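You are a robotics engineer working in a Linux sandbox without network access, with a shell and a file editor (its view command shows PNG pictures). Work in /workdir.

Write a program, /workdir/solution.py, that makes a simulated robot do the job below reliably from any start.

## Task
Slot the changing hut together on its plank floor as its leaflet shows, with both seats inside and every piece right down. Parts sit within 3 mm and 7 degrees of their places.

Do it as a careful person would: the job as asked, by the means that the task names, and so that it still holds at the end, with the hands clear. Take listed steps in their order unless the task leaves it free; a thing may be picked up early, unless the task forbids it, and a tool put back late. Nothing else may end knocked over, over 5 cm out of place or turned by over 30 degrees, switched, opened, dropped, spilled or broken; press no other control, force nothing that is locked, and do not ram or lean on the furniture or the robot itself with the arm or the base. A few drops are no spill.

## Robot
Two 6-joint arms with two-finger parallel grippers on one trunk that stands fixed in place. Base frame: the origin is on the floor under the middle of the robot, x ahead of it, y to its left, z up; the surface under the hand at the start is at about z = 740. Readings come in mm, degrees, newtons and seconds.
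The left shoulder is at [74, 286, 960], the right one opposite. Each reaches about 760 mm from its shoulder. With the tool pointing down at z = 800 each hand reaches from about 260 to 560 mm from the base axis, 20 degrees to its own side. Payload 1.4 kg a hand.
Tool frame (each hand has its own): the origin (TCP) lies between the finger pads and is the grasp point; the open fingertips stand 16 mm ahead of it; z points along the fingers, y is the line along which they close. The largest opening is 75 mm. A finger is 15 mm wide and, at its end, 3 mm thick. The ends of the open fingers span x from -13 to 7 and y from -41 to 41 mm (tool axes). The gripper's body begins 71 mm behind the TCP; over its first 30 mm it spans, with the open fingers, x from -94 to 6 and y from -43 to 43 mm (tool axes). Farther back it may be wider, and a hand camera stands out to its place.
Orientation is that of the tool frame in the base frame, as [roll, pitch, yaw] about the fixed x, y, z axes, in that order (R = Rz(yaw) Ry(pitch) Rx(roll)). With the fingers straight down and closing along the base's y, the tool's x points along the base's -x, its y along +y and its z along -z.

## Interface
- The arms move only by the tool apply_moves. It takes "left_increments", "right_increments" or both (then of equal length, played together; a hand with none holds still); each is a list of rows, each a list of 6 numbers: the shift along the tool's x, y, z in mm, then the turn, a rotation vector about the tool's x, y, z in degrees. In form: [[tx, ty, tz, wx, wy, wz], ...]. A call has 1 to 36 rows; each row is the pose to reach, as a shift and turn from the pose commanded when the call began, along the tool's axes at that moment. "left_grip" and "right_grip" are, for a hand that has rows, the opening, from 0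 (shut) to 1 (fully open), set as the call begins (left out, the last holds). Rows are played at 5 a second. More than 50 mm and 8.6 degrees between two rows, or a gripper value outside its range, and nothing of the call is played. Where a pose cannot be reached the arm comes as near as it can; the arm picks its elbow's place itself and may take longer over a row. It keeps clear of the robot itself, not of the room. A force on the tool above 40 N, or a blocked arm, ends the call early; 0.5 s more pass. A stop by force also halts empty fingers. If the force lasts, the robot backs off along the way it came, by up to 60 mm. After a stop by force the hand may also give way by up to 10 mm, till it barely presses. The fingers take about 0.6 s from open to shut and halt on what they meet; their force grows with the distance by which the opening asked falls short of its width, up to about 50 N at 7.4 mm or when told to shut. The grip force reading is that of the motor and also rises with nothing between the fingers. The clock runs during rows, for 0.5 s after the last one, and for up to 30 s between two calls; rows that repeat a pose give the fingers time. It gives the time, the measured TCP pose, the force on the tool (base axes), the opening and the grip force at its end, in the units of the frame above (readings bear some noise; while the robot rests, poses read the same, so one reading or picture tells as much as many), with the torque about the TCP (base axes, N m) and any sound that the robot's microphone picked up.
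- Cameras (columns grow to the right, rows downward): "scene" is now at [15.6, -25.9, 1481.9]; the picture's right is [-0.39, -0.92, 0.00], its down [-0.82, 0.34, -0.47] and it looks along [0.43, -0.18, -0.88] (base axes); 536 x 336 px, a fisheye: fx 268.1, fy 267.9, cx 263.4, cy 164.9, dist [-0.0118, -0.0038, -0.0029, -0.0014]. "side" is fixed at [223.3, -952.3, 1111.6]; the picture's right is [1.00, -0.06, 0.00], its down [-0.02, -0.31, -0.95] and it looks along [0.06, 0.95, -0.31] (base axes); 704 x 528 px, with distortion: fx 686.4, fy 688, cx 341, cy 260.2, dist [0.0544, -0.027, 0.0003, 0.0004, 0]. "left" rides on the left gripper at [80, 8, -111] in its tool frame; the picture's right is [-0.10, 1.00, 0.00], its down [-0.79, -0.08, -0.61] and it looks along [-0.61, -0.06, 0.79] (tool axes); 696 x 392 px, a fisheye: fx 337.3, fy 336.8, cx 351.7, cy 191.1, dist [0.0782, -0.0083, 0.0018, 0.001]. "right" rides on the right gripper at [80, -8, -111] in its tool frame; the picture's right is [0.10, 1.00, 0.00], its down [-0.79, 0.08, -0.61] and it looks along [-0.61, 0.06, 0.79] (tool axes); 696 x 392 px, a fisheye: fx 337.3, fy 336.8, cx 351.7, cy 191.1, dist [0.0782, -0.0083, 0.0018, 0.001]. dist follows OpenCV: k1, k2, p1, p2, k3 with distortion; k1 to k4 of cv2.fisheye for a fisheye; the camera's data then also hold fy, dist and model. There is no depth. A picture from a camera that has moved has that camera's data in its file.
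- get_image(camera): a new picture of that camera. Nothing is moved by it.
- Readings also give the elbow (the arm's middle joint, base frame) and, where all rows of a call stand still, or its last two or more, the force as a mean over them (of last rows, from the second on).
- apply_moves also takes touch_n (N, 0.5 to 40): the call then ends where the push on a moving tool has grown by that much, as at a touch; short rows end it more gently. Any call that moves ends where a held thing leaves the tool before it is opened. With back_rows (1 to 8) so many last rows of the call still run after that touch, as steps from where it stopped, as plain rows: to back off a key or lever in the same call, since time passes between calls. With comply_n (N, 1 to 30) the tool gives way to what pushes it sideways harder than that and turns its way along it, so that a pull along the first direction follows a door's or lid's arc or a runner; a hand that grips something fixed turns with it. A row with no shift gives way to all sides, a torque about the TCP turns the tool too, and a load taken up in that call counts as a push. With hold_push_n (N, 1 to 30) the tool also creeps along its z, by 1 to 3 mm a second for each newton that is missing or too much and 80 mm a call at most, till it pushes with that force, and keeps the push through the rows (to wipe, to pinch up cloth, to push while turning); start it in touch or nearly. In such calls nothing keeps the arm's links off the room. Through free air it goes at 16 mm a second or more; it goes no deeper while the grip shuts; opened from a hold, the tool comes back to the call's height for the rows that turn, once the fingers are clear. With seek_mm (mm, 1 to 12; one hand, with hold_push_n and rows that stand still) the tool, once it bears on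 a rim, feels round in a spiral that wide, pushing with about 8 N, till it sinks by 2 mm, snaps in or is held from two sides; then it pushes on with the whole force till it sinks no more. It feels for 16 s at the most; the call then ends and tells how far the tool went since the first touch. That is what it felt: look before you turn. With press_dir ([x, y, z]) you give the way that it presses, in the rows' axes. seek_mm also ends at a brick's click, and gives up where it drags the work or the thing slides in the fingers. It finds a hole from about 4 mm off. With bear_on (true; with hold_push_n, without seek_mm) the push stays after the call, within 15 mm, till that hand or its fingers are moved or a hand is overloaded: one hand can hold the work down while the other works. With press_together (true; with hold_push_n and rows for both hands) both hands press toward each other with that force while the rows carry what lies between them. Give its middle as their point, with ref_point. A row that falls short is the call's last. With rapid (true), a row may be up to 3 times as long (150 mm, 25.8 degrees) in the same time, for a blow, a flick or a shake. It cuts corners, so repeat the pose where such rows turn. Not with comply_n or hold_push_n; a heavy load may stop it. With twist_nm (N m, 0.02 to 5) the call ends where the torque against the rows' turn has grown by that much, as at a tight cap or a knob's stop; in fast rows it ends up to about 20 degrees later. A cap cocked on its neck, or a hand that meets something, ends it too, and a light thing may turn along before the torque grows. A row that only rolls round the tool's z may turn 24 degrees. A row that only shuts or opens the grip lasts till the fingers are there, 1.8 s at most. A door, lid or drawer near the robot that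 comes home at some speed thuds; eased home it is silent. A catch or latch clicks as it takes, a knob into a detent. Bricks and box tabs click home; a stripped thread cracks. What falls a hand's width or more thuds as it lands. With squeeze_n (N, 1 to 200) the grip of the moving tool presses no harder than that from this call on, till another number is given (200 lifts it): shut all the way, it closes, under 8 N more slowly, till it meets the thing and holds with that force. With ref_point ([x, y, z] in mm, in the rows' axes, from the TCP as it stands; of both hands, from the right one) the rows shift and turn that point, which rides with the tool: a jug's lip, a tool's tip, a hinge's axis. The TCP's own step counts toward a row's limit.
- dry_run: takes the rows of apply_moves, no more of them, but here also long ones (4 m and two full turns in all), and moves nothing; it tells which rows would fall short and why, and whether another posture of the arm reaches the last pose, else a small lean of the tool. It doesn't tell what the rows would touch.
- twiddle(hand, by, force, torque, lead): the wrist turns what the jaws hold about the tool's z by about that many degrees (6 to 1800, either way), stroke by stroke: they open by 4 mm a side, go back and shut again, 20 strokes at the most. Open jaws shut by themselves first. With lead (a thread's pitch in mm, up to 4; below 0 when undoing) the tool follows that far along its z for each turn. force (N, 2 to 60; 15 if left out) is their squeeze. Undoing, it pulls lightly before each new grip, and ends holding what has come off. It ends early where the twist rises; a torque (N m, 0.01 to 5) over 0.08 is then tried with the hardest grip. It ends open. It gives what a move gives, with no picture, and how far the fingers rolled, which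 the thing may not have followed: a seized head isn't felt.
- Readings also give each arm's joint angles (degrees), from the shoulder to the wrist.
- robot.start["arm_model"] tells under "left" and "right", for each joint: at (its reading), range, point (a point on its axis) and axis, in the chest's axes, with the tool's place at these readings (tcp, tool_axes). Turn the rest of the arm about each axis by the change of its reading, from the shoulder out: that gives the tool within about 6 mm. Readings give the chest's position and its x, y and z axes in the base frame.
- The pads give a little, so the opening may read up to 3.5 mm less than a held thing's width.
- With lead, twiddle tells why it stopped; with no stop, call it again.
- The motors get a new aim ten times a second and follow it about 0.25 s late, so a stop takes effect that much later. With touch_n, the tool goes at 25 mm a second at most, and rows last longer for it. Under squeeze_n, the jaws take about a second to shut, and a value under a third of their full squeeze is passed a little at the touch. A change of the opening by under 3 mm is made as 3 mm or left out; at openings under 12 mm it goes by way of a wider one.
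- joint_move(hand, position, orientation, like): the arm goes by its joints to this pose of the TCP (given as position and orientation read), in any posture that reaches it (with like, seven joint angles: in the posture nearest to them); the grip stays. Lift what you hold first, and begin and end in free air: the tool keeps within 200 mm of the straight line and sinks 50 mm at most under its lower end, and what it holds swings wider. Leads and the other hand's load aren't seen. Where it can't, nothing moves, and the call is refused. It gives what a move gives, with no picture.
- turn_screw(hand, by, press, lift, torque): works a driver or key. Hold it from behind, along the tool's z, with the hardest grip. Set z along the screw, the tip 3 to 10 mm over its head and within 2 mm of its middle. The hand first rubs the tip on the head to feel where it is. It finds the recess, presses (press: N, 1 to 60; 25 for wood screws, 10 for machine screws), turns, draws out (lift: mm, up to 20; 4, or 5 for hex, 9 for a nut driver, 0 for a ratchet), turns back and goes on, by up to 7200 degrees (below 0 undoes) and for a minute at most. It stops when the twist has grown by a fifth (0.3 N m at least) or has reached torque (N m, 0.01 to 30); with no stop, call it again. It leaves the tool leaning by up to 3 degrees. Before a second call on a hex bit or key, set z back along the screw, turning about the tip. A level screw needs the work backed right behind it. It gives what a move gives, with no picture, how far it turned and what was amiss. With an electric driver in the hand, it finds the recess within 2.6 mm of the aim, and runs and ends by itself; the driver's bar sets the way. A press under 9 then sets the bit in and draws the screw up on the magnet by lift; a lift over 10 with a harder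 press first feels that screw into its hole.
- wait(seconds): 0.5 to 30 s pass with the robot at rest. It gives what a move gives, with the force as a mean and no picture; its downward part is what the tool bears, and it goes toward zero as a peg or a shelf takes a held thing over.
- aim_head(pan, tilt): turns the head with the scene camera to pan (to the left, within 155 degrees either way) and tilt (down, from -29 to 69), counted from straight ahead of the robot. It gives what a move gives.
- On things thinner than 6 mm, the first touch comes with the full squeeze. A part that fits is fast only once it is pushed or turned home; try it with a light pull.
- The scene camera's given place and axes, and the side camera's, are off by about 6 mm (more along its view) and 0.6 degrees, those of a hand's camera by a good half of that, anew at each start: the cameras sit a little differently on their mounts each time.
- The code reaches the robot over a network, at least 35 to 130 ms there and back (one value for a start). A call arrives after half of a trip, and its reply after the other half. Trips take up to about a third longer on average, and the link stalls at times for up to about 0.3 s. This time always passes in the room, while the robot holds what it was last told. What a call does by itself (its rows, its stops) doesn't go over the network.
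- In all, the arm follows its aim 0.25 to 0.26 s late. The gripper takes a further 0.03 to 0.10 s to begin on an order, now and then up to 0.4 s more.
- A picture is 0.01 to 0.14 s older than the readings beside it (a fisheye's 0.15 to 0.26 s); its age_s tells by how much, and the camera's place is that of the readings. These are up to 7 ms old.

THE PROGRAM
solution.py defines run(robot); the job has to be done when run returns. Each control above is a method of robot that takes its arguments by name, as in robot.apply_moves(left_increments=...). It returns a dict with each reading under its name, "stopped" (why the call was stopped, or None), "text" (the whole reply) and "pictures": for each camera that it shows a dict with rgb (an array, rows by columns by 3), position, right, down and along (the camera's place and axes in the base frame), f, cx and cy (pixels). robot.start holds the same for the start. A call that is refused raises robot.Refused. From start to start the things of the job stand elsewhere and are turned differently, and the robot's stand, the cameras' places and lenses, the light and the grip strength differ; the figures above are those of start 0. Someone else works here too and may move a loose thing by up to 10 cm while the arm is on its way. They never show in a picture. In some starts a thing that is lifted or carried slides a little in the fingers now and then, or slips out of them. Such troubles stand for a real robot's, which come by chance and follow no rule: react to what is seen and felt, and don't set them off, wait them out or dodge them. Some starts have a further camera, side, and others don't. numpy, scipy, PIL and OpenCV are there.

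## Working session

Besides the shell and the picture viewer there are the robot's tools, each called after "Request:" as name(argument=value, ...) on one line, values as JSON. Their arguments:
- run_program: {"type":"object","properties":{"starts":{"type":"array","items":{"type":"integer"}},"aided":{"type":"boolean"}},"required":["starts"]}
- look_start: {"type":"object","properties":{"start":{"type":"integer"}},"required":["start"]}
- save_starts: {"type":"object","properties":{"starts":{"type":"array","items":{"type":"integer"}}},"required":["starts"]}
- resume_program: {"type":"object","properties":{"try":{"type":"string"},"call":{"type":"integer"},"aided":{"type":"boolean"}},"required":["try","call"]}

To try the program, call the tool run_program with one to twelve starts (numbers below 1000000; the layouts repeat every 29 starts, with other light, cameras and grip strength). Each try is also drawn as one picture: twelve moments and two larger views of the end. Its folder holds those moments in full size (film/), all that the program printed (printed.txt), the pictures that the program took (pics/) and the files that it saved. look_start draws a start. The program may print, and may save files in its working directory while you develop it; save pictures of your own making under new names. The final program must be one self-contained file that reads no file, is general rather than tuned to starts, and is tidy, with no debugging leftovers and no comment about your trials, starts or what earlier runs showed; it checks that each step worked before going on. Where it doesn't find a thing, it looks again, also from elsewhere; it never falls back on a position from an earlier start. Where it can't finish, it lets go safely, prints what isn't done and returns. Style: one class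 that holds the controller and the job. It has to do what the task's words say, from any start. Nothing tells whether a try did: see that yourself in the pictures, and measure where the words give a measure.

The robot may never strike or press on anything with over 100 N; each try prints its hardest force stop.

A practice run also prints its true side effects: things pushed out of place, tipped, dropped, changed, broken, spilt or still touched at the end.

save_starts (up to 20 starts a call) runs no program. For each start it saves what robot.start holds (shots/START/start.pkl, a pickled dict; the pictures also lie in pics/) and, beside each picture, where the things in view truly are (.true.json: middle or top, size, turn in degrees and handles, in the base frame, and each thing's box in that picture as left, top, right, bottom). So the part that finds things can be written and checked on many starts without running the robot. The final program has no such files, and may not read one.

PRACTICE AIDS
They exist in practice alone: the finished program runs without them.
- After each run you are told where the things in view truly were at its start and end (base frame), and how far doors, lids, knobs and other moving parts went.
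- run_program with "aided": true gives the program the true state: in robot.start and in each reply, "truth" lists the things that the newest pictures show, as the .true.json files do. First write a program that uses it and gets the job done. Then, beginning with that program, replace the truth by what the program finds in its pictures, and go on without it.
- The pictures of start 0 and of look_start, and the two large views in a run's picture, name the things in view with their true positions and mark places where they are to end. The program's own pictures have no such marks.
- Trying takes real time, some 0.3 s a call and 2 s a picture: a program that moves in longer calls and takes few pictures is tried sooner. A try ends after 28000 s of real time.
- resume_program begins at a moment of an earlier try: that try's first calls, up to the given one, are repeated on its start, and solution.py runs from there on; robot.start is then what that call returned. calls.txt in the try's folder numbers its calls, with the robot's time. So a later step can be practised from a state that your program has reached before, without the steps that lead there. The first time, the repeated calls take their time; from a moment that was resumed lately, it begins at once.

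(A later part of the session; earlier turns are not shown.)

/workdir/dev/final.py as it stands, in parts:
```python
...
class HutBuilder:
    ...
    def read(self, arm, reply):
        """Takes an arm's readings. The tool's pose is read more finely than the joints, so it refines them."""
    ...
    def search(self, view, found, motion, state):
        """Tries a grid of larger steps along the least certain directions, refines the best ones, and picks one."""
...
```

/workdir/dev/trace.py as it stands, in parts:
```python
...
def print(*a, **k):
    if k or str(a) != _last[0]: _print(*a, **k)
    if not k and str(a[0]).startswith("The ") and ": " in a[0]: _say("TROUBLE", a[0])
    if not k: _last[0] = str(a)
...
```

```bash
cd /workdir; ls runs | tail -30; cat dev/trace.py; cat dev/tr.sh dev/t.sh; cat /tmp/hold.py
```

```text
027_start50
027_start51
027_start53
027_start56
027_start57
027_start68
027_start71
027_start75
028_start52
028_start68
029_start61
029_start62
029_start64
029_start66
029_start68
029_start70
029_start72
029_start75
029_start78
029_start88
030_start104
030_start110
030_start113
030_start117
030_start62
030_start66
030_start94
030_start96
030_start97
030_start98

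# ---- development tracing
import time as _time, pickle as _pickle, copy as _copy, traceback as _tb
np.set_printoptions(precision=1, suppress=True, linewidth=200, floatmode="fixed")
_T = Record(f=None, log=[], t=0, t0=_time.time(), truth=None, pics=[], depth=0)
def _say(*a):
    print(f"[{_T.t:5.0f}|{_time.time()-_T.t0:4.0f}]", *a, file=_T.f, flush=True)
class _Robot:
    def __init__(s, r): s.r = r; s.start = r.start; s.Refused = r.Refused; s.n = 0
    def __getattr__(s, name):
        def call(**k):
            r = getattr(s.r, name)(**k); s.n += 1
            _T.t = r.get("time", _T.t)
            if r.get("truth"): _T.truth = r["truth"]
            if name == "get_image":
                p = r["pictures"][k["camera"]]
                _T.pics.append(({a: b for a, b in p.items() if a != "rgb"}, cv2.imencode(".png", p["rgb"])[1] if not hasattr(s.r, "mock") else cv2.imencode(".jpg", p["rgb"])[1]))
            else:
                _T.last = r
                _T.log.append(dict(kind="call", n=s.n, name=name, args=k, r={a: b for a, b in r.items() if a not in ("pictures", "truth", "text")}))
                if r.get("stopped") or "out of reach" in r["text"] or "sound" in r["text"]:
                    _say("  !!", s.n, r.get("stopped"), [x for x in r["text"].split("\n") if "reach" in x or "sound" in x])
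            return r
        return call
_AK = ("angles", "aim", "gap", "errors", "doubt", "rest_error", "seen", "mount", "hold", "tool")
def _state(b):
    return dict(base=b.base, parts=[(p.pose, p.loose, p.seen, [g.copy() for g in p.goals]) for p in b.parts],
                arms=[dict({k: getattr(a, k) for k in _AK}, part=[i for i, p in enumerate(b.parts) if p is a.part]) for a in b.arms])
def _wrap(name, after=None, before=None):
    f = getattr(HutBuilder, name)
    def g(self, *a, **k):
        x = before(self, *a, **k) if before else None
        r = f(self, *a, **k)
        if after: after(self, r, x, *a, **k)
        return r
    setattr(HutBuilder, name, g)
def _ang(T):
    yaw, p, r = Rotation.from_matrix(T[:3, :3] @ np.diag([-1, 1, -1])).as_euler("ZYX", degrees=True)
    return f"{T[:3,3]} y{yaw:.0f} p{-p:.0f} r{r:.0f}"
def _b_look(b, arms, part=None, spread=None, improve=True):
    _T.log.append(dict(kind="look", n=b.robot.n, pic=len(_T.pics), state=_state(b), arms=[a.name for a in arms], spread=spread, improve=improve,
                       part=[i for i, p in enumerate(b.parts) if p is part]))
    _T.scores = []
    return [a.tool for a in arms], part and part.pose, [a.hold for a in arms], len(_T.log) - 1
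def _a_look(b, views, x, arms, part=None, spread=None, improve=True):
    s = f"  look#{x[3]} c{b.robot.n} " + " ".join(f"{a.name[0]}{'' if v.found else '?'} {sc} {six(inv(t) @ a.tool)}" for a, v, t, sc in zip(arms, views, x[0], _T.scores))
    if part:
        s += f" | {part.score:.2f}/{part.count}"
        held = [(a, h) for a, h in zip(arms, x[2]) if a.part is part]
        s += f" inhand {six(held[0][0].hold @ inv(held[0][1]))}" if held else f" moved {six(inv(x[1]) @ part.pose)}"
        if getattr(_T, "move", None): s += f" togoal {six(inv(_T.move.goal) @ part.pose)}"
    _say(s)
_wrap("look", _a_look, _b_look)
_wrap("find_hand", lambda b, r, x, *a: _T.scores.append(f"{b.board.score:.2f}/{b.board.count},{b.floor.score:.2f}/{b.floor.count}" + (f",R{b.parts[-2].score:.2f}/{b.parts[-2].count}" if b.parts[-2].weight >= 1 else "")))
def _a_plan(b, m, x, part):
    _T.move = m
    _say(f"PLAN c{b.robot.n} {part.name} {m.arm.name} final={any(m.goal is g for g in part.goals)} cost {m.grip.cost:.1f} w{m.grip.width} from {_ang(part.pose @ m.grip.pose)} to {_ang(m.goal @ m.grip.pose)} ({_time.time()-x:.1f}s)")
_wrap("plan", _a_plan, lambda *a: _time.time())
_wrap("way_to_watch", lambda b, r, x, m: _say("  vantage", r and _ang(b.posture(b.other(m.arm), r[-1]).tool), f"({_time.time()-x:.1f}s)"), lambda *a: _time.time())
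_wrap("route", lambda b, r, x, arm, q, *o: o or _say(f"  route {arm.name} ->", _ang(b.posture(arm, q).tool), r and f"top {max(b.posture(arm, a).tool[2,3] for a in r):.0f}", f"({_time.time()-x:.1f}s)"), lambda *a: _time.time())
def _a_move(tag):
    def f(b, r, x, arm, *a, **k):
        s = f"    {tag} c{b.robot.n} e{arm.angles[2]:.0f} off {difference(b.posture(arm, arm.aim).tool, arm.tool)[:3]} F {np.array(_T.last[arm.name + '_wrist_force'])}"
        if arm.part: s += f" togoal {six(inv(_T.move.goal) @ arm.part.pose)}"
        _say(s)
    return f
_wrap("shake", _a_move("shake"))
_wrap("glide", _a_move("glide"))
_wrap("fingers", lambda b, r, x, arm, gap, **k: gap == 0 and _say(f"  shut c{b.robot.n} gap {arm.gap}"))
_wrap("find_board", lambda b, r, x: _say("floor", six(inv(b.base))))
_wrap("find_camera", lambda b, r, x, arm: _say("mount", arm.name, arm.mounted, arm.mount[:3, 3]))
_wrap("spot", lambda b, r, x, part, arm, view: _say("  spot", part.name, part.seen and six(part.pose)))
_wrap("put", None, lambda b, m, *a: setattr(_T, "move", m))
_wrap("find", None, lambda b, part: _say("FIND", part.name))
_wrap("opening", lambda b, r, x, *a: _say("    opening", r))
def _dev_build(b):
    install = b.install
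    def go(part):
        t = _T.t
        if b.sits(part) or hasattr(part, 'hopeless'): return
        try: install(part); _say("DONE", part.name, round(_T.t - t), "floor", six(b.floor.pose))
        except Trouble as e:
            _say("FAILED", part.name); print("FAILED", part.name)
            part.hopeless = True
            if any(a.part for a in b.arms): raise
    b.install = go
    b.build()
_print, _last = print, [None]
def print(*a, **k):
    if k or str(a) != _last[0]: _print(*a, **k)
    if not k and str(a[0]).startswith("The ") and ": " in a[0]: _say("TROUBLE", a[0])
    if not k: _last[0] = str(a)
def run(robot):
    _T.f = open("trace.txt", "w")
    b = HutBuilder(_Robot(robot))
    try:
        (globals().get("dev_run") or _dev_build)(b)
    finally:
        import resource; _say("END rss", resource.getrusage(resource.RUSAGE_SELF).ru_maxrss // 1024)
        _pickle.dump(dict(log=_T.log, pics=_T.pics, start={k: v for k, v in robot.start.items()}, end=_state(b)), open("log.pkl", "wb"))
_wrap("grasp", None, lambda b, m: (setattr(_T, "move", m), hasattr(m, "goal") or (setattr(m, "goal", m.source), _say("PULL", _ang(m.source @ m.grip.pose)))))
_wrap("get_bearings", None, lambda b: _say("BEARINGS"))
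_wrap("centre", None, lambda b, *a: _say("  centre"))
#!/bin/sh
# tr.sh RUN FROM TO: a compact piece of a trace, between two patterns
awk "/$2/{p=1} p{print} p&&/$3/{exit}" /workdir/runs/$1/trace.txt | grep -v "opening" | sed -E 's/^\[ *([0-9]+)\|[ 0-9]*\]/\1/; s/  +/ /g; s/\[ /[/g; s/ ([lr]\??) ([0-9.\/,R]+) \[[^]]*\]/ \1 \2/g' | cut -c1-${4:-230}
#!/bin/sh
# t.sh RUN T0 T1 [DROP]: a compact trace between two sim times
awk -v a=$2 -v b=$3 '{t=substr($0,2,5)+0} t>=a&&t<=b' /workdir/runs/$1/trace.txt | grep -v -E "opening|${4:-vantage|route}" | sed -E 's/^\[ *([0-9]+)\|[ 0-9]*\]/\1/; s/  +/ /g; s/\[ /[/g; s/ ([lr]\??) ([0-9.\/,R]+) \[[^]]*\]/ \1 \2/g; s/ F \[[^]]*\]//; s/ \([0-9.]+s\)//; s/-0\.0/0/g; s/\b0\.0\b/0/g; s/\b0\././g' | cut -c1-${5:-190}
import sys,glob
exec(open('/workdir/dev/vis.py').read().split("if __name__")[0])
cv2.setNumThreads(1)
variants={'cur':(3,.5,3,.4,2.5,.4),'roll':(3,1,3,2,2.5,2),'tight':(1,1,3,2,1.5,2),'tight2':(1.2,.5,4,1,1,1.5)}
def episodes(L):
    ep=[];last=None
    for i,e in enumerate(L['log']):
        if e['kind']!='look': continue
        held=any(a['part']==[13] for a in e['state']['arms'])
        if held and (not last): ep.append([])
        if held: ep[-1].append(i)
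        last=held
    return ep
for d in sorted(glob.glob('/workdir/runs/030_*')+glob.glob('/workdir/runs/029_*')+glob.glob('/workdir/runs/027_*'))[int(sys.argv[1])::2]:
    run=d.split('/')[-1]; L=load(run)
    for ep in episodes(L):
        own=[i for i in ep if L['log'][i]['part']==[13]]
        if len(own)<2: continue
        P=lambda i:L['log'][i]['state']['parts']
        roof=P(own[0])[13][0][2,3]>80
        depth=lambda i:P(i)[13][0][2,3]-(114 if roof else -13)
        if depth(own[0])<18: continue
        deep=[i for i in own if depth(i)<7.5]
        if not deep and 'start117' not in run: continue
        j=deep[0] if deep else own[1]
        b,e=restore(L,j); arm=b.holder(b.parts[13]); b.look([b.arms[n=='right'] for n in e['arms']],None,None,False)
        tool=arm.tool; hole=apply(b.parts[12].pose,(0,0,53)) if roof else np.array([-55,290,-8])
        ax=np.cross(tool[:3,1],(0,0,1)); ax/=norm(ax); ax*=np.sign(ax@tool[:3,0])
        def err(h):
            f=(tool@h)[:3,3]; return f"{(f-hole)@ax:5.1f},{(f-hole)@tool[:3,1]:5.1f},{f[2]-(114 if roof else -13):5.1f}"
        b,e=restore(L,own[0]); arm=b.holder(b.parts[13]); s=f"{run} {'roof' if roof else 'rack'} tries{own.index(j)} h0 {err(arm.hold)}"
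        for name,sp in variants.items():
            b,e=restore(L,own[0]); p=b.parts[13]; arm=b.holder(p)
            S=np.kron(np.eye(2),arm.hold[:3,:3])*np.array(sp)
            b.look([b.arms[n=='right'] for n in e['arms']],p,S,True)
            s+=f" | {name} {err(arm.hold)} {p.score:.2f}"
        print(s,flush=True)
```

```bash
cd /workdir; grep -n "def flag_faces" -A22 dev/src/05_kit.py; grep -n "def board_faces" -A45 dev/src/05_kit.py; cat dev/src/20_vision.py | sed -n 120,246p
```

```text
137:def flag_faces():
138-    pennant = [[(x, y, z) for x, z in ((3, 43), (30, 52.6), (3, 62.2))] for y in (-.5, .5)]
139-    return (solid(circle(0, 0, 0, 3, 10), circle(0, 0, 62, 3, 10), DOWEL) + tube(*pennant, CREAM)
140-            + face(pennant[0], GREEN, (0, -1, 0)) + face(pennant[1], GREEN, (0, 1, 0)))
141-
142-
143-def floor_faces():
144-    faces = box(-95, 95, -110, 110, -16, 0, PLANK)
145-    for x in range(-84, 85, 12):
146-        faces += face(oblong(x - .3, x + .3, -110, 110, .02), SEAM, (0, 0, 1))
147-    for side in (-1, 1):
148-        faces += (slot(30, 70 * side, 0, 50.6, 3.6) + slot(-31, 53 * side, 0, 22.6, 3.6)
149-                  + slot(-83, 72 * side, 0, 3.6, 36.6) + slot(50, 35 * side, 0, 16.6, 36.6))
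150-    return faces + slot(30, 0, 0, 50.6, 3.6)
151-
152-
153-def board_faces():
154-    """The work board with its two racks."""
155-    slots = ([(60, y, 50.6, 3.6) for y in (170, 220, 270)] + [(-55, y, 22.6, 3.6) for y in (170, 220)]
156-             + [(-135, y, 3.6, 36.6) for y in (180, 270)] + [(x, -245, 3.6, 167) for x in (68, 115)])
157-    return ([f for *extent, colour in GROUND[1:] for f in box(*extent, colour)]
158-            + [f for x, y, *size in slots for f in slot(x, y, -2, *size)] + round_hole(-55, 290, -2, 3.3, 11))
159-
153:def board_faces():
154-    """The work board with its two racks."""
155-    slots = ([(60, y, 50.6, 3.6) for y in (170, 220, 270)] + [(-55, y, 22.6, 3.6) for y in (170, 220)]
156-             + [(-135, y, 3.6, 36.6) for y in (180, 270)] + [(x, -245, 3.6, 167) for x in (68, 115)])
157-    return ([f for *extent, colour in GROUND[1:] for f in box(*extent, colour)]
158-            + [f for x, y, *size in slots for f in slot(x, y, -2, *size)] + round_hole(-55, 290, -2, 3.3, 11))
159-
160-
161-def finger_faces(side):
162-    """One finger in the tool's frame, with its pad at y = 0; for side 0, the shadow between the fingers."""
163-    sections = [(16, -6, 0, 3), (8, -14, 0, 3.8), (-14, -36, 1.5, 8.5), (-47, -90, 5, 23), (-61, -94, 4, 24.5)]
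164-    rings = [oblong(back, 6, side * inner if side else -outer, (side or 1) * outer, z) for z, back, inner, outer in sections]
165-    return [f for a, b in zip(rings, rings[1:]) for f in solid(a, b, BLACK)]
166-
167-
168-def palm_blocks():
169-    """The gripper's body, the wrist and the hand camera in the tool's frame."""
170-    return [box(-94, 6, -52, 52, -90, -61, BLACK), box(-74, -14, -30, 30, -205, -90, BLACK),
171-            box(-14, 76, -10, 10, -128, -120, BLACK), box(74, 104, -22, 22, -138, -104, BLACK)]
172-
173-
174-def hull(points):
175-    """The planes of the convex hull of points."""
176-    return np.unique(ConvexHull(np.reshape(points, (-1, 3))).equations.round(4), axis=0)
177-
178-
179-def block(x0, x1, y0, y1, z0, z1):
180-    return hull(list(product((x0, x1), (y0, y1), (z0, z1))))
181-
182-
183-def skin(faces, spacing):
184-    """Points all over the faces."""
185-    points = []
186-    for corners, _, _ in faces:
187-        for triangle in (corners[[0, i - 1, i]] for i in range(2, len(corners))):
188-            count = int(2 * np.ptp(triangle, axis=0).max() / spacing) + 1
189-            a, b = np.tril_indices(count + 1)
190-            points.append(np.stack([count - a, a - b, b], 1) @ triangle / count)
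191-    points = np.vstack(points)
192-    points = points[np.argsort(-norm(points - points.mean(0), axis=1))]
193-    return points[np.unique(np.floor(points / spacing), axis=0, return_index=True)[1]]
194-
195-
196-def shape(faces):
197-    """Faces packed for drawing."""
198-    rims = [(c[:, None] + (np.roll(c, -1, 0) - c)[:, None] * np.arange(4)[:, None] / 4).reshape(-1, 3)
        expected = expected * np.hanning(11)[2:-2, None]
        size = norm(expected, axis=(1, 2))[:, None] + 1e-9
        overlap = np.einsum("nsck,nkc->ns", windows, expected) / size
        likeness = overlap / np.sqrt(np.einsum("nsck,nsck->ns", windows, windows) + (.35 * size) ** 2 + .02 ** 2)
        before, peak, after = overlap[:, :-2], overlap[:, 1:-1], overlap[:, 2:]
        quality = np.where((peak >= before) & (peak > after), np.clip(likeness[:, 1:-1], 0, 1) ** 3, 0)
        fraction = np.clip((after - before) / (2 * np.maximum(2 * peak - before - after, 1e-6)), -.5, .5)
        return quality, np.arange(-reach, reach + 1) + fraction

    @staticmethod
    def align(quality, places, rates, weight, state):
        """The change of the unknowns that lays the edges on their matches, heeding ever nearer matches only."""
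        change = np.zeros(len(state))
        for width in np.geomspace(.35 * quality.shape[1], .8, 10):
            belief = quality * np.exp(-.5 * ((places - (rates @ change)[:, None]) / width) ** 2)
            total = belief.sum(1)
            trust = weight * total / (total + .08) * belief.max(1) ** .3 / max(width, 1) ** 2
            information = rates.T @ (rates * trust[:, None]) + np.eye(len(state))
            change = np.linalg.solve(information, rates.T @ (trust * (belief * places).sum(1) / (total + 1e-9)) - state)
        misses = places - (rates @ change)[:, None]
        return change, information, (quality * np.exp(-.5 * (misses / 1.2) ** 2)).max(1)

    @staticmethod
    def motion(view, found, bodies, unknowns):
        """How the edge points move in the picture with each unknown, in pixels for each of its sigmas."""
        to_camera = inv(view.pose)
        seen = apply(to_camera, found.points)
        flow = np.stack([project(view.lens, seen + step) - project(view.lens, seen - step)
                         for step in np.eye(3) / 2], -1) @ to_camera[:3, :3]
        columns = []
        for unknown in unknowns:
            moves = [any(b is m for m in unknown.moves) for b in bodies]
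            sign = np.array(moves, float)[found.body] - any(view is m for m in unknown.moves)
            arm = found.points - unknown.pose[:3, 3]
            axes = unknown.pose[:3, :3].T
            shifts = np.concatenate([np.tile(axes, (len(arm), 1, 1)), np.radians(np.cross(axes, arm[:, None]))], 1)
            columns.append(sign[:, None, None] * (flow @ shifts.swapaxes(1, 2)) @ unknown.spread)
        return np.concatenate(columns, 2)

    def search(self, view, found, motion, state):
        """Tries a grid of larger steps along the least certain directions, refines the best ones, and picks one."""
        odds = found.weight * np.minimum(norm(found.slope, axis=1), .1) ** 2
        chosen = np.random.default_rng(0).choice(len(odds), min(len(odds), 400), False, odds / odds.sum())
        motion, pixels, normals = motion[chosen], found.pixels[chosen], found.normals[chosen]
        _, gains, directions = np.linalg.svd(motion.reshape(-1, motion.shape[2]) / np.sqrt(len(motion)), False)
        gains, directions = gains[:4], directions[:4]
        cell = 2.
        while np.prod(2 * np.floor(3 * gains / cell) + 1) > 9000:
            cell *= 1.1
        counts = np.floor(3 * gains / cell).astype(int)
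        grid = np.stack(np.meshgrid(*[np.arange(-n, n + 1) * cell / (g + 1e-9) for n, g in zip(counts, gains)],
                                    indexing="ij"), -1).reshape(-1, len(gains))
        grid = grid[norm(grid, axis=1) <= 3.3]
        steps = grid @ directions
        slopes = self.slopes(self.tones(view.rgb, .9))
        slopes /= np.sqrt((slopes ** 2).sum((2, 3), keepdims=True) + .03 ** 2)
        field = cv2.GaussianBlur(slopes.reshape(*slopes.shape[:2], 6), (0, 0), cell / 3)
        wanted = (found.slope[chosen, :, None] * normals[:, None]).reshape(-1, 6).astype("f4")
        wanted /= np.sqrt((wanted ** 2).sum(1, keepdims=True) + .03 ** 2)
        spots = np.rint(pixels + np.einsum("nij,hj->hni", motion, steps, optimize=True)).astype(int)
        spots = np.clip(spots, 0, np.array(view.lens.size) - 1)
        scores = np.einsum("hnc,nc->h", field[spots[..., 1], spots[..., 0]], wanted)
        scores *= 1 - .02 * ((steps + state) ** 2).sum(1)
        rates, weight = np.einsum("ni,nij->nj", normals, motion), found.weight[chosen]
        results = []
        while len(results) < 14 and scores.max() > -np.inf:
            best = scores.argmax()
            scores[norm((grid - grid[best]) * gains, axis=1) < 1.5 * cell] = -np.inf
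            step = steps[best]
            for reach in (int(cell) + 3, 3):
                matched = self.matches(view, pixels + motion @ step, normals, found.expected[chosen], reach)
                change, _, support = self.align(*matched, rates, weight, state + step)
                step = step + change
            results.append((support.mean() * (1 - .01 * ((step + state) ** 2).sum()), step))
        return max(results, key=lambda result: result[0])[1]

    def fit(self, views, unknowns, wide=False, passes=(6, 3)):
        """Moves cameras and bodies, within the unknowns' spreads, till the drawing lies on the pictures.

        views are (view, bodies) pairs. Each body is left with the share of its edges that were found (score),
        each unknown with what it has moved (step) and the spread that remains (left).
        """
        ends = np.cumsum([u.spread.shape[1] for u in unknowns])
        state = np.zeros(ends[-1])
        information = np.eye(len(state))

        def advance(change):
            state[:] += change
            for unknown, part in zip(unknowns, np.split(change, ends[:-1])):
                shift = nudged(unknown.pose, unknown.spread @ part) @ inv(unknown.pose)
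                for thing in [unknown] + unknown.moves:
                    thing.pose = shift @ thing.pose

        for view, bodies in views[:wide]:
            found = self.edges(view, bodies)
            if len(found.body) > 5:
                advance(self.search(view, found, self.motion(view, found, bodies, unknowns), state))
        for reach in passes:
            sets = [(view, bodies, self.edges(view, bodies)) for view, bodies in views]
            for view, bodies, found in sets:
                view.drawing = found.image
                for body in bodies:
                    body.score, body.count = 0, 0
            sets = [s for s in sets if len(s[2].body)]
            if not sets:
                break
            rates = np.vstack([np.einsum("ni,nij->nj", f.normals, self.motion(v, f, b, unknowns)) for v, b, f in sets])
            matched = [self.matches(v, f.pixels, f.normals, f.expected, reach) for v, _, f in sets]
            weight = np.concatenate([f.weight for _, _, f in sets])
            change, information, support = self.align(*map(np.vstack, zip(*matched)), rates, weight, state)
            advance(change)
            good = support > .08
            names = np.concatenate([np.array([id(b) for b in bodies])[f.body] for _, bodies, f in sets])
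            for body in (b for _, bodies, _ in sets for b in bodies):
                body.count = int((names == id(body)).sum())
                body.score = good[names == id(body)].sum() / max(body.count, 1)
        covariance = inv(information)
        for unknown, part in zip(unknowns, np.split(np.arange(len(state)), ends[:-1])):
            unknown.step = unknown.spread @ state[part]
            unknown.left = unknown.spread @ np.linalg.cholesky(covariance[np.ix_(part, part)])

    @staticmethod
    def unknown(pose, spread, *moves):
        """A shift and turn along the axes of pose, of these cameras and bodies, with its sigmas."""
        spread = np.asarray(spread, float)
        return Record(pose=pose, spread=np.diag(spread) if spread.ndim == 1 else spread, moves=list(moves))
```

```bash
cd /workdir; grep -n "PLAN.*flag\|TROUBLE" runs/030_start117/trace.txt | cut -c1-220; dev/tr.sh 030_start117 "PLAN.*flag" "END" 260 | sed -n 1,40p
```

```text
359:[ 1210|2578] PLAN c444 flag left final=False cost 0.0 w6 from [-55.0 292.7  24.9] y-90 p29 r0 to [-55.0 288.7  25.0] y90 p27 r0 (6.9s)
415:[ 1370|2889] TROUBLE The flag: it does not slip in.
460:[ 1479|3139] TROUBLE The flag: it does not slip in.
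503:[ 1603|3430] PLAN c658 flag left final=False cost 0.0 w6 from [-54.8 293.1  25.0] y87 p19 r2 to [-53.7 290.0  25.0] y0 p23 r0 (6.2s)
540:[ 1734|3615] TROUBLE The flag: the flag is not to be seen.
554:[ 1786|3650] TROUBLE The flag: the flag is not to be seen.
568:[ 1838|3685] TROUBLE The flag: the flag is not to be seen.
582:[ 1890|3720] TROUBLE The flag: the flag is not to be seen.
1210 PLAN c444 flag left final=False cost 0.0 w6 from [-55.0 292.7 24.9] y-90 p29 r0 to [-55.0 288.7 25.0] y90 p27 r0 (6.9s)
1218 route right -> [-191.7 -379.4 280.2] y-36 p27 r1 top 280 (0.2s)
1224 route left -> [-55.0 321.7 77.4] y-90 p29 r0 top 274 (0.3s)
1230 look#390 c448 l 0.90/659,0.99/93,R0.67/12 | 0.93/55 moved [0.1 -0.1 -0.1 -0.1 0.1 0.1] togoal [-0.1 0.1 -0.1 9.6 0.1 -179.6]
1234 glide c449 e102 off [-0.8 0.9 -0.5] F [-3.0 1.0 -1.1]
1236 glide c450 e103 off [-1.7 1.4 0.1] F [-1.6 1.0 -0.8]
1238 glide c451 e101 off [-1.8 0.2 -2.4] F [0.7 -0.5 -0.6]
1241 glide c452 e102 off [-0.0 0.8 0.6] F [1.0 0.4 -0.1]
1245 shut c453 gap 5.6
1246 shut c454 gap 5.0
1249 glide c456 e100 off [-1.1 0.2 -2.5] F [0.3 0.2 -1.0] togoal [-1.2 -0.4 25.4 9.5 -0.6 -179.6]
1249 route left -> [-55.0 289.6 56.0] y90 p27 r-0 top 89 (0.4s)
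1259 vantage [-177.7 48.5 129.2] y5 p40 r0 (3.8s)
1269 look#403 c462 r 0.85/641,0.97/220,R0.23/147 l 0.83/442,0.00/0,R0.00/0 | 0.87/67 inhand [2.0 0.7 -4.6 1.6 -1.5 0.4] togoal [3.3 -2.2 31.5 0.4 1.2 -0.7]
1274 glide c463 e92 off [1.6 -0.3 0.5] F [-1.8 0.5 0.4] togoal [-0.7 1.8 28.5 0.3 0.1 -0.3]
1277 glide c464 e94 off [-0.5 0.2 7.5] F [-4.1 1.2 3.7] togoal [-0.8 -0.4 12.5 0.2 0.2 -0.3]
1277 look#406 c466 r 0.85/632,0.97/211,R0.28/144 l 0.81/463,0.00/0,R0.00/0 | 0.89/63 inhand [0.1 -0.0 -0.0 0.1 0.0 0.1] togoal [0.4 -0.8 13.4 0.2 0.1 -0.6]
1282 glide c468 e92 off [-0.7 0.1 -3.3] F [2.1 -1.1 -0.4] togoal [-0.2 -1.8 24.7 -0.3 0.3 -0.7]
1283 glide c469 e92 off [-2.6 0.4 -2.6] F [1.0 -1.0 -1.1] togoal [-1.5 -3.0 25.4 -0.6 0.4 -0.2]
1283 look#410 c471 r 0.86/635,0.96/216,R0.27/146 l 0.82/466,0.00/0,R0.00/0 | 0.84/67 inhand [-0.7 0.0 -3.5 0.1 -0.9 0.2] togoal [-0.6 -2.7 27.9 -0.6 1.4 -0.5]
1287 glide c472 e93 off [-2.7 0.5 -3.7] F [0.1 -0.5 -1.3] togoal [-2.1 -2.5 24.2 -0.5 0.3 -0.0]
1290 glide c473 e94 off [0.3 -0.3 9.5] F [-1.5 1.6 3.6] togoal [-0.8 0.9 14.5 0.2 0.1 -0.2]
1290 look#413 c475 r 0.87/637,0.97/218,R0.30/147 l 0.80/483,0.00/0,R0.00/0 | 0.89/62 inhand [-0.0 -0.0 0.0 -0.0 -0.0 0.2] togoal [-1.5 0.6 15.7 0.0 0.0 -0.3]
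1295 glide c477 e93 off [-1.7 0.2 -2.5] F [3.7 -1.3 -1.2] togoal [-2.2 -1.5 25.5 -0.5 0.3 -0.5]
1297 glide c478 e93 off [-2.9 0.7 -2.6] F [-1.0 0.9 -0.1] togoal [-1.6 -3.3 25.4 -0.8 0.1 -0.1]
1297 look#417 c480 r 0.86/640,0.97/212,R0.30/148 l 0.80/468,0.00/0,R0.00/0 | 0.77/71 inhand [0.2 0.0 -1.6 -0.0 -1.0 0.1] togoal [-2.0 -2.7 25.3 -0.7 1.3 -0.0]
1301 glide c481 e94 off [-0.9 -0.1 -3.1] F [3.7 -0.9 -0.3] togoal [-1.0 -1.5 24.9 -0.3 0.2 -0.2]
1304 glide c482 e95 off [0.6 -0.4 9.9] F [-2.9 1.2 4.2] togoal [-0.3 0.3 14.9 0.2 0.1 -0.3]
1304 look#420 c484 r 0.86/642,0.97/222,R0.30/147 l 0.82/483,0.00/0,R0.00/0 | 0.86/64 inhand [-0.0 0.0 -0.0 -0.1 0.0 0.0] togoal [0.3 -0.8 16.1 -0.0 0.1 -0.4]
1309 glide c486 e94 off [-1.3 1.0 -2.4] F [0.7 -0.3 0.4] togoal [-1.1 -2.3 25.6 -0.4 0.3 -0.5]
1310 glide c487 e93 off [-1.1 0.2 -0.7] F [0.9 -0.8 0.6] togoal [-1.4 -1.3 27.3 -0.3 0.3 -0.1]
1310 look#424 c489 r 0.86/640,0.95/217,R0.30/148 l 0.81/474,0.00/0,R0.00/0 | 0.82/62 inhand [-0.1 -0.0 -0.2 0.1 -2.1 -0.1] togoal [-2.1 -0.9 26.2 -0.2 2.5 -0.2]
1315 glide c490 e94 off [-1.3 -0.3 -3.1] F [4.2 -2.1 -0.4] togoal [-0.3 -1.1 24.9 -0.3 0.2 -0.2]
1318 glide c491 e95 off [-0.2 -0.1 9.3] F [-4.9 0.8 4.0] togoal [-0.1 0.1 14.3 0.2 0.2 -0.3]
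1318 look#427 c493 r 0.86/638,0.97/214,R0.29/146 l 0.82/493,0.00/0,R0.00/0 | 0.83/65 inhand [0.1 -0.0 0.0 0.0 0.0 -0.0] togoal [-0.1 -0.2 15.1 0.2 0.0 -0.3]
1322 glide c495 e95 off [-1.7 -0.5 -3.3] F [2.4 -0.8 -0.9] togoal [0.2 -2.1 24.7 -0.2 -0.1 -0.3]
1324 glide c496 e94 off [-0.7 -0.6 -0.2] F [0.8 -0.6 0.1] togoal [-0.3 -0.9 27.8 -0.3 -0.0 -0.2]
1324 look#431 c498 r 0.86/642,0.97/212,R0.30/149 l 0.82/459,0.00/0,R0.00/0 | 0.74/72 inhand [0.8 0.1 -2.8 0.0 -2.3 -0.1] togoal [0.6 -1.0 29.1 -0.3 2.4 -0.2]
1328 glide c499 e95 off [-1.9 0.4 -3.4] F [0.0 0.0 -1.6] togoal [-2.3 -1.0 24.5 -0.4 0.2 -0.1]
1331 glide c500 e96 off [-0.4 -0.1 10.5] F [-0.5 -0.8 4.7] togoal [-1.5 0.6 15.4 0.0 0.2 -0.2]
```

```bash
cd /workdir; cat > /tmp/high.py <<'EOF'
import re,glob,sys
import numpy as np
for d in sorted(glob.glob('runs/02[279]_*')+glob.glob('runs/030_*')):
    try: L=open(d+'/trace.txt').read().split('\n')
    except: continue
    name=None; last=None; held=False
    for i,l in enumerate(L):
        m=re.search(r'PLAN c\d+ (.*?) (left|right) final=(\w+)',l)
        if m: name=m.group(1)+' '+m.group(3); last=None
        m=re.search(r'togoal \[([^\]]*)\]',l)
        if m and ('inhand' in l or 'glide' in l or 'shake' in l): last=np.array(m.group(1).split(),float)
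        if 'opening' in l and last is not None:
            if last[2]>2.8:
                nxt=[x for x in L[i+1:i+8] if 'togoal' in x and 'moved' in x][:2]
                print(d[5:],name,l[1:6],last,[ (re.search(r'\| ([\d./]+)',x).group(1), re.search(r'togoal \[([^\]]*)\]',x).group(1)) for x in nxt])
            last=None
EOF
python3 /tmp/high.py | sed -E 's/  +/ /g' | cut -c1-230
```

```text
022_start52 seat True 148 [-2.2 0.7 4.5 -0.5 -0.7 -0.3] [('311', '-0.9 1.2 -0.1 3.8 0.4 -0.3'), ('327', '-81.4 198.5 -5.6 0.3 -0.2 118.2')]
022_start69 seat True 151 [-0.3 1.4 5.9 0.5 -0.6 -0.2] [('314', '-0.8 -0.7 0.6 -0.6 1.7 0.1')]
027_start51 seat True 137 [ 1.2 0.8 3. -0.5 -1.8 0.2] [('289', ' 0.7 0.5 0.5 0.0 -0.4 -0.2'), ('309', ' 185.7 -207.8 -3.9 -0.4 0.4 148.0')]
027_start51 flag False 1140 [ 3.2 0.1 4.2 -0.1 -1.2 0.4] [('1.00/84', ' 2.6 -0.3 2.3 0.1 4.5 -0.3'), ('0.86/37', '-0.0 -2.1 2.5 -0.9 3.7 1.8')]
027_start75 doorway wall True 892 [-6.8 -1.8 5.1 -0.9 3.8 0.3] [('0.87/69', '-7.1 -1.3 5.5 -0.4 -0.4 -0.1')]
027_start75 flag True 1443 [-0.4 1.1 3. 0.6 1.1 -0.2] [('0.92/361', ' 1.7 0.1 -48.5 3.1 0.1 -179.9'), ('0.99/84', '-0.2 -0.2 0.2 -0.4 -0.1 0.1')]
029_start61 seat True 336 [-0.7 -2. 3. 0.1 -0.8 -0.3] [('671', ' 0.0 -0.6 0.7 -0.3 -0.3 -0.3')]
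029_start62 flag False 1380 [-1.9 0.7 3.2 0.6 -2.4 0.4] [('0.91/85', '-1.5 0.0 0.2 0.6 5.3 0.9'), ('0.88/43', '-2.6 -2.3 0.3 -0.5 6.5 3.5')]
029_start62 flag True 1525 [ 0.1 -0.2 15.7 0.6 3.1 0.6] [('0.76/402', ' 1.9 0.1 -48.5 3.6 0.3 -180.0'), ('0.57/132', '-0.6 -0.2 13.9 1.4 3.8 2.2')]
029_start62 flag True 1796 [-4.7 -0.6 27.8 -0.8 0.8 0.4] [('0.93/241', ' 3.7 -0.4 -1.2 0.1 0.2 0.1')]
029_start64 flag True 1297 [-2. 0.1 10.5 0.4 -3.7 -0. ] [('0.81/385', ' 1.5 0.0 -48.5 0.0 -1.8 0.0'), ('0.66/117', '-2.2 0.1 11.8 -0.4 0.8 4.1')]
029_start64 flag True 1385 [-0. -0.4 3.6 0.5 -0.4 -0.3] [('0.78/387', ' 2.0 0.0 -48.5 0.0 -2.3 0.1'), ('0.96/89', '-0.3 -0.0 -0.4 -0.7 3.2 -0.5')]
029_start68 flag True 1429 [0.5 0.7 8.9 0.3 0.2 0.4] [('0.85/343', ' 1.6 -0.2 -48.5 -2.9 0.4 179.9'), ('0.62/121', ' 0.7 -0.0 10.5 0.4 2.1 -0.3')]
029_start72 flag True 1431 [ 0.3 -1.4 13. 1.7 2. 0. ] [('0.71/329', ' 1.9 -0.1 -48.5 -3.5 0.1 179.6'), ('0.61/114', ' 0.7 -0.1 13.7 1.1 2.5 0.6')]
029_start78 flag True 1239 [-0.3 0.1 3. -0.4 2.3 0.1] [('0.78/381', ' 2.4 -0.2 -48.4 -4.4 0.4 179.9'), ('0.97/97', '-0.3 -0.0 -1.6 0.4 3.0 0.5')]
029_start88 plain wall True 784 [ 0.2 -1.5 16.2 0.5 -0.8 -1.1] [('0.56/357', '-2.6 -3.2 15.5 -2.3 1.3 0.1'), ('0.97/1087', ' -0.0 70.0 0.0 0.0 0.0 -90.0')]
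030_start110 seat False 347 [-3.5 5.2 3.9 1.7 -0.1 -0.7] [('763', ' -2.4 2.3 2.9 -14.2 -4.2 1.1'), ('767', '-4.4 6.3 2.0 -4.7 0.5 2.4')]
030_start110 flag True 1468 [-0.8 0.4 3.4 0.2 -0.8 -0. ] [('0.79/414', ' 1.6 0.3 -48.5 3.0 0.6 -179.8'), ('1.00/84', '-0.2 0.2 -0.5 1.1 4.0 4.2')]
030_start113 flag True 1497 [-1.3 -0.6 4.5 0.3 0.7 0.4] [('0.81/389', ' 1.8 0.2 -48.5 -3.3 -0.4 179.9'), ('0.92/101', '-0.2 0.1 -0.7 -0.3 2.8 -3.0')]
030_start117 flag False 1676 [-0.8 0.1 7.1 0.1 -0. 0.2] [('0.10/87', '0.0 0.0 0.0 0.0 0.0 0.0'), ('0.12/95', '-0.8 0.2 8.4 0.1 -0.1 0.3')]
030_start94 seat False 413 [-0.3 6.1 7.2 4.7 2.5 0.1] [('865', ' 2.3 1.2 1.9 2.1 4.4 -5.8'), ('871', ' 1.4 6.0 3.1 1.3 7.4 -3.4')]
030_start96 seat True 177 [-0.9 -1.3 3.1 -0.4 -3.3 1. ] [('411', '-0.7 -0.6 0.6 -0.0 0.2 -0.1'), ('415', '-0.6 -0.6 0.7 -0.1 -0.0 -0.1')]
```

```bash
cd /workdir; for d in runs/027_* runs/029_* runs/030_*; do echo "$d: $(grep 'PLAN.*flag' $d/trace.txt | sed -E 's/.*flag (left|right) final=(\w+) cost ([0-9.]+) w6 from \[[^]]*\] (.*) to \[[^]]*\] (.*) \(.*/\1 \2 \4 > \5;/' | tr '\n' ' ')"; done
```

```text
runs/027_start50: left True y90 p36 r0 > y-90 p38 r0; 
runs/027_start51: left False y90 p21 r0 > y-90 p23 r0; left True y-87 p54 r-1 > y-90 p58 r0; right True y81 p42 r1 > y90 p42 r0; 
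runs/027_start53: left False y90 p16 r0 > y-90 p18 r0; right True y97 p41 r0 > y90 p42 r0; 
runs/027_start56: left True y90 p31 r0 > y-90 p33 r0; 
runs/027_start57: left True y90 p21 r0 > y-90 p23 r-0; 
runs/027_start68: 
runs/027_start71: left True y90 p51 r0 > y-90 p53 r0; 
runs/027_start75: left True y90 p21 r0 > y-90 p23 r0; right True y84 p30 r0 > y90 p27 r0; 
runs/029_start61: left False y90 p21 r0 > y-45 p23 r-0; left True y-38 p52 r-2 > y-90 p53 r-0; 
runs/029_start62: left False y90 p16 r0 > y-90 p18 r0; right True y93 p33 r0 > y90 p27 r0; right True y95 p35 r-7 > y90 p32 r-0; right True y100 p26 r-30 > y90 p22 r-0; right True y105 p28 r-30 > y90 p27 r-0; right True y106 p44 r-32 > y90 p37 r-0; right True y103 p21 r-32 > y90 p17 r-0; right True y102 p37 r-30 > y90 p32 r-0; right True y101 p24 r-31 > y90 p22 r-0; 
runs/029_start64: left True y90 p21 r0 > y-90 p23 r0; right True y95 p30 r-4 > y90 p27 r-0; 
runs/029_start66: left True y90 p21 r0 > y-90 p23 r-0; 
runs/029_start68: left False y90 p16 r0 > y-90 p18 r0; right True y87 p41 r2 > y90 p37 r-0; right True y86 p30 r-2 > y90 p27 r-0; 
runs/029_start70: left False y90 p21 r0 > y-45 p23 r-0; left True y-36 p53 r-3 > y-90 p58 r0; 
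runs/029_start72: left True y90 p41 r0 > y-90 p43 r-0; right True y81 p60 r3 > y90 p57 r-0; left True y-94 p41 r3 > y-90 p48 r-0; 
runs/029_start75: left True y90 p21 r0 > y-90 p23 r0; 
runs/029_start78: left False y90 p21 r0 > y-90 p23 r0; right True y83 p46 r4 > y90 p42 r0; 
runs/029_start88: left False y90 p21 r0 > y-45 p23 r-0; left True y-42 p53 r-2 > y-90 p58 r-0; left True y-36 p57 r-4 > y-90 p63 r-0; 
runs/030_start104: left True y90 p21 r0 > y-90 p23 r0; 
runs/030_start110: left True y90 p21 r0 > y-90 p23 r-0; left True y-95 p19 r1 > y-90 p23 r0; 
runs/030_start113: left True y90 p26 r0 > y-90 p28 r0; right True y83 p27 r-0 > y90 p27 r0; right True y84 p30 r2 > y90 p27 r0; 
runs/030_start117: left False y-90 p29 r0 > y90 p27 r0; left False y87 p19 r2 > y0 p23 r0; 
runs/030_start62: left False y90 p16 r0 > y-90 p18 r0; right True y94 p32 r-0 > y90 p27 r0; 
runs/030_start66: left True y90 p21 r0 > y-90 p23 r0; 
runs/030_start94: left True y90 p21 r0 > y-90 p23 r0; right True y84 p30 r1 > y90 p27 r0; right True y83 p30 r-0 > y90 p27 r0; 
runs/030_start96: left False y90 p21 r0 > y-90 p23 r0; right True y87 p39 r1 > y90 p37 r0; 
runs/030_start97: left False y90 p16 r0 > y-90 p18 r0; right True y84 p38 r1 > y90 p37 r-0; 
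runs/030_start98: left True y90 p21 r0 > y-90 p23 r-0; 
```

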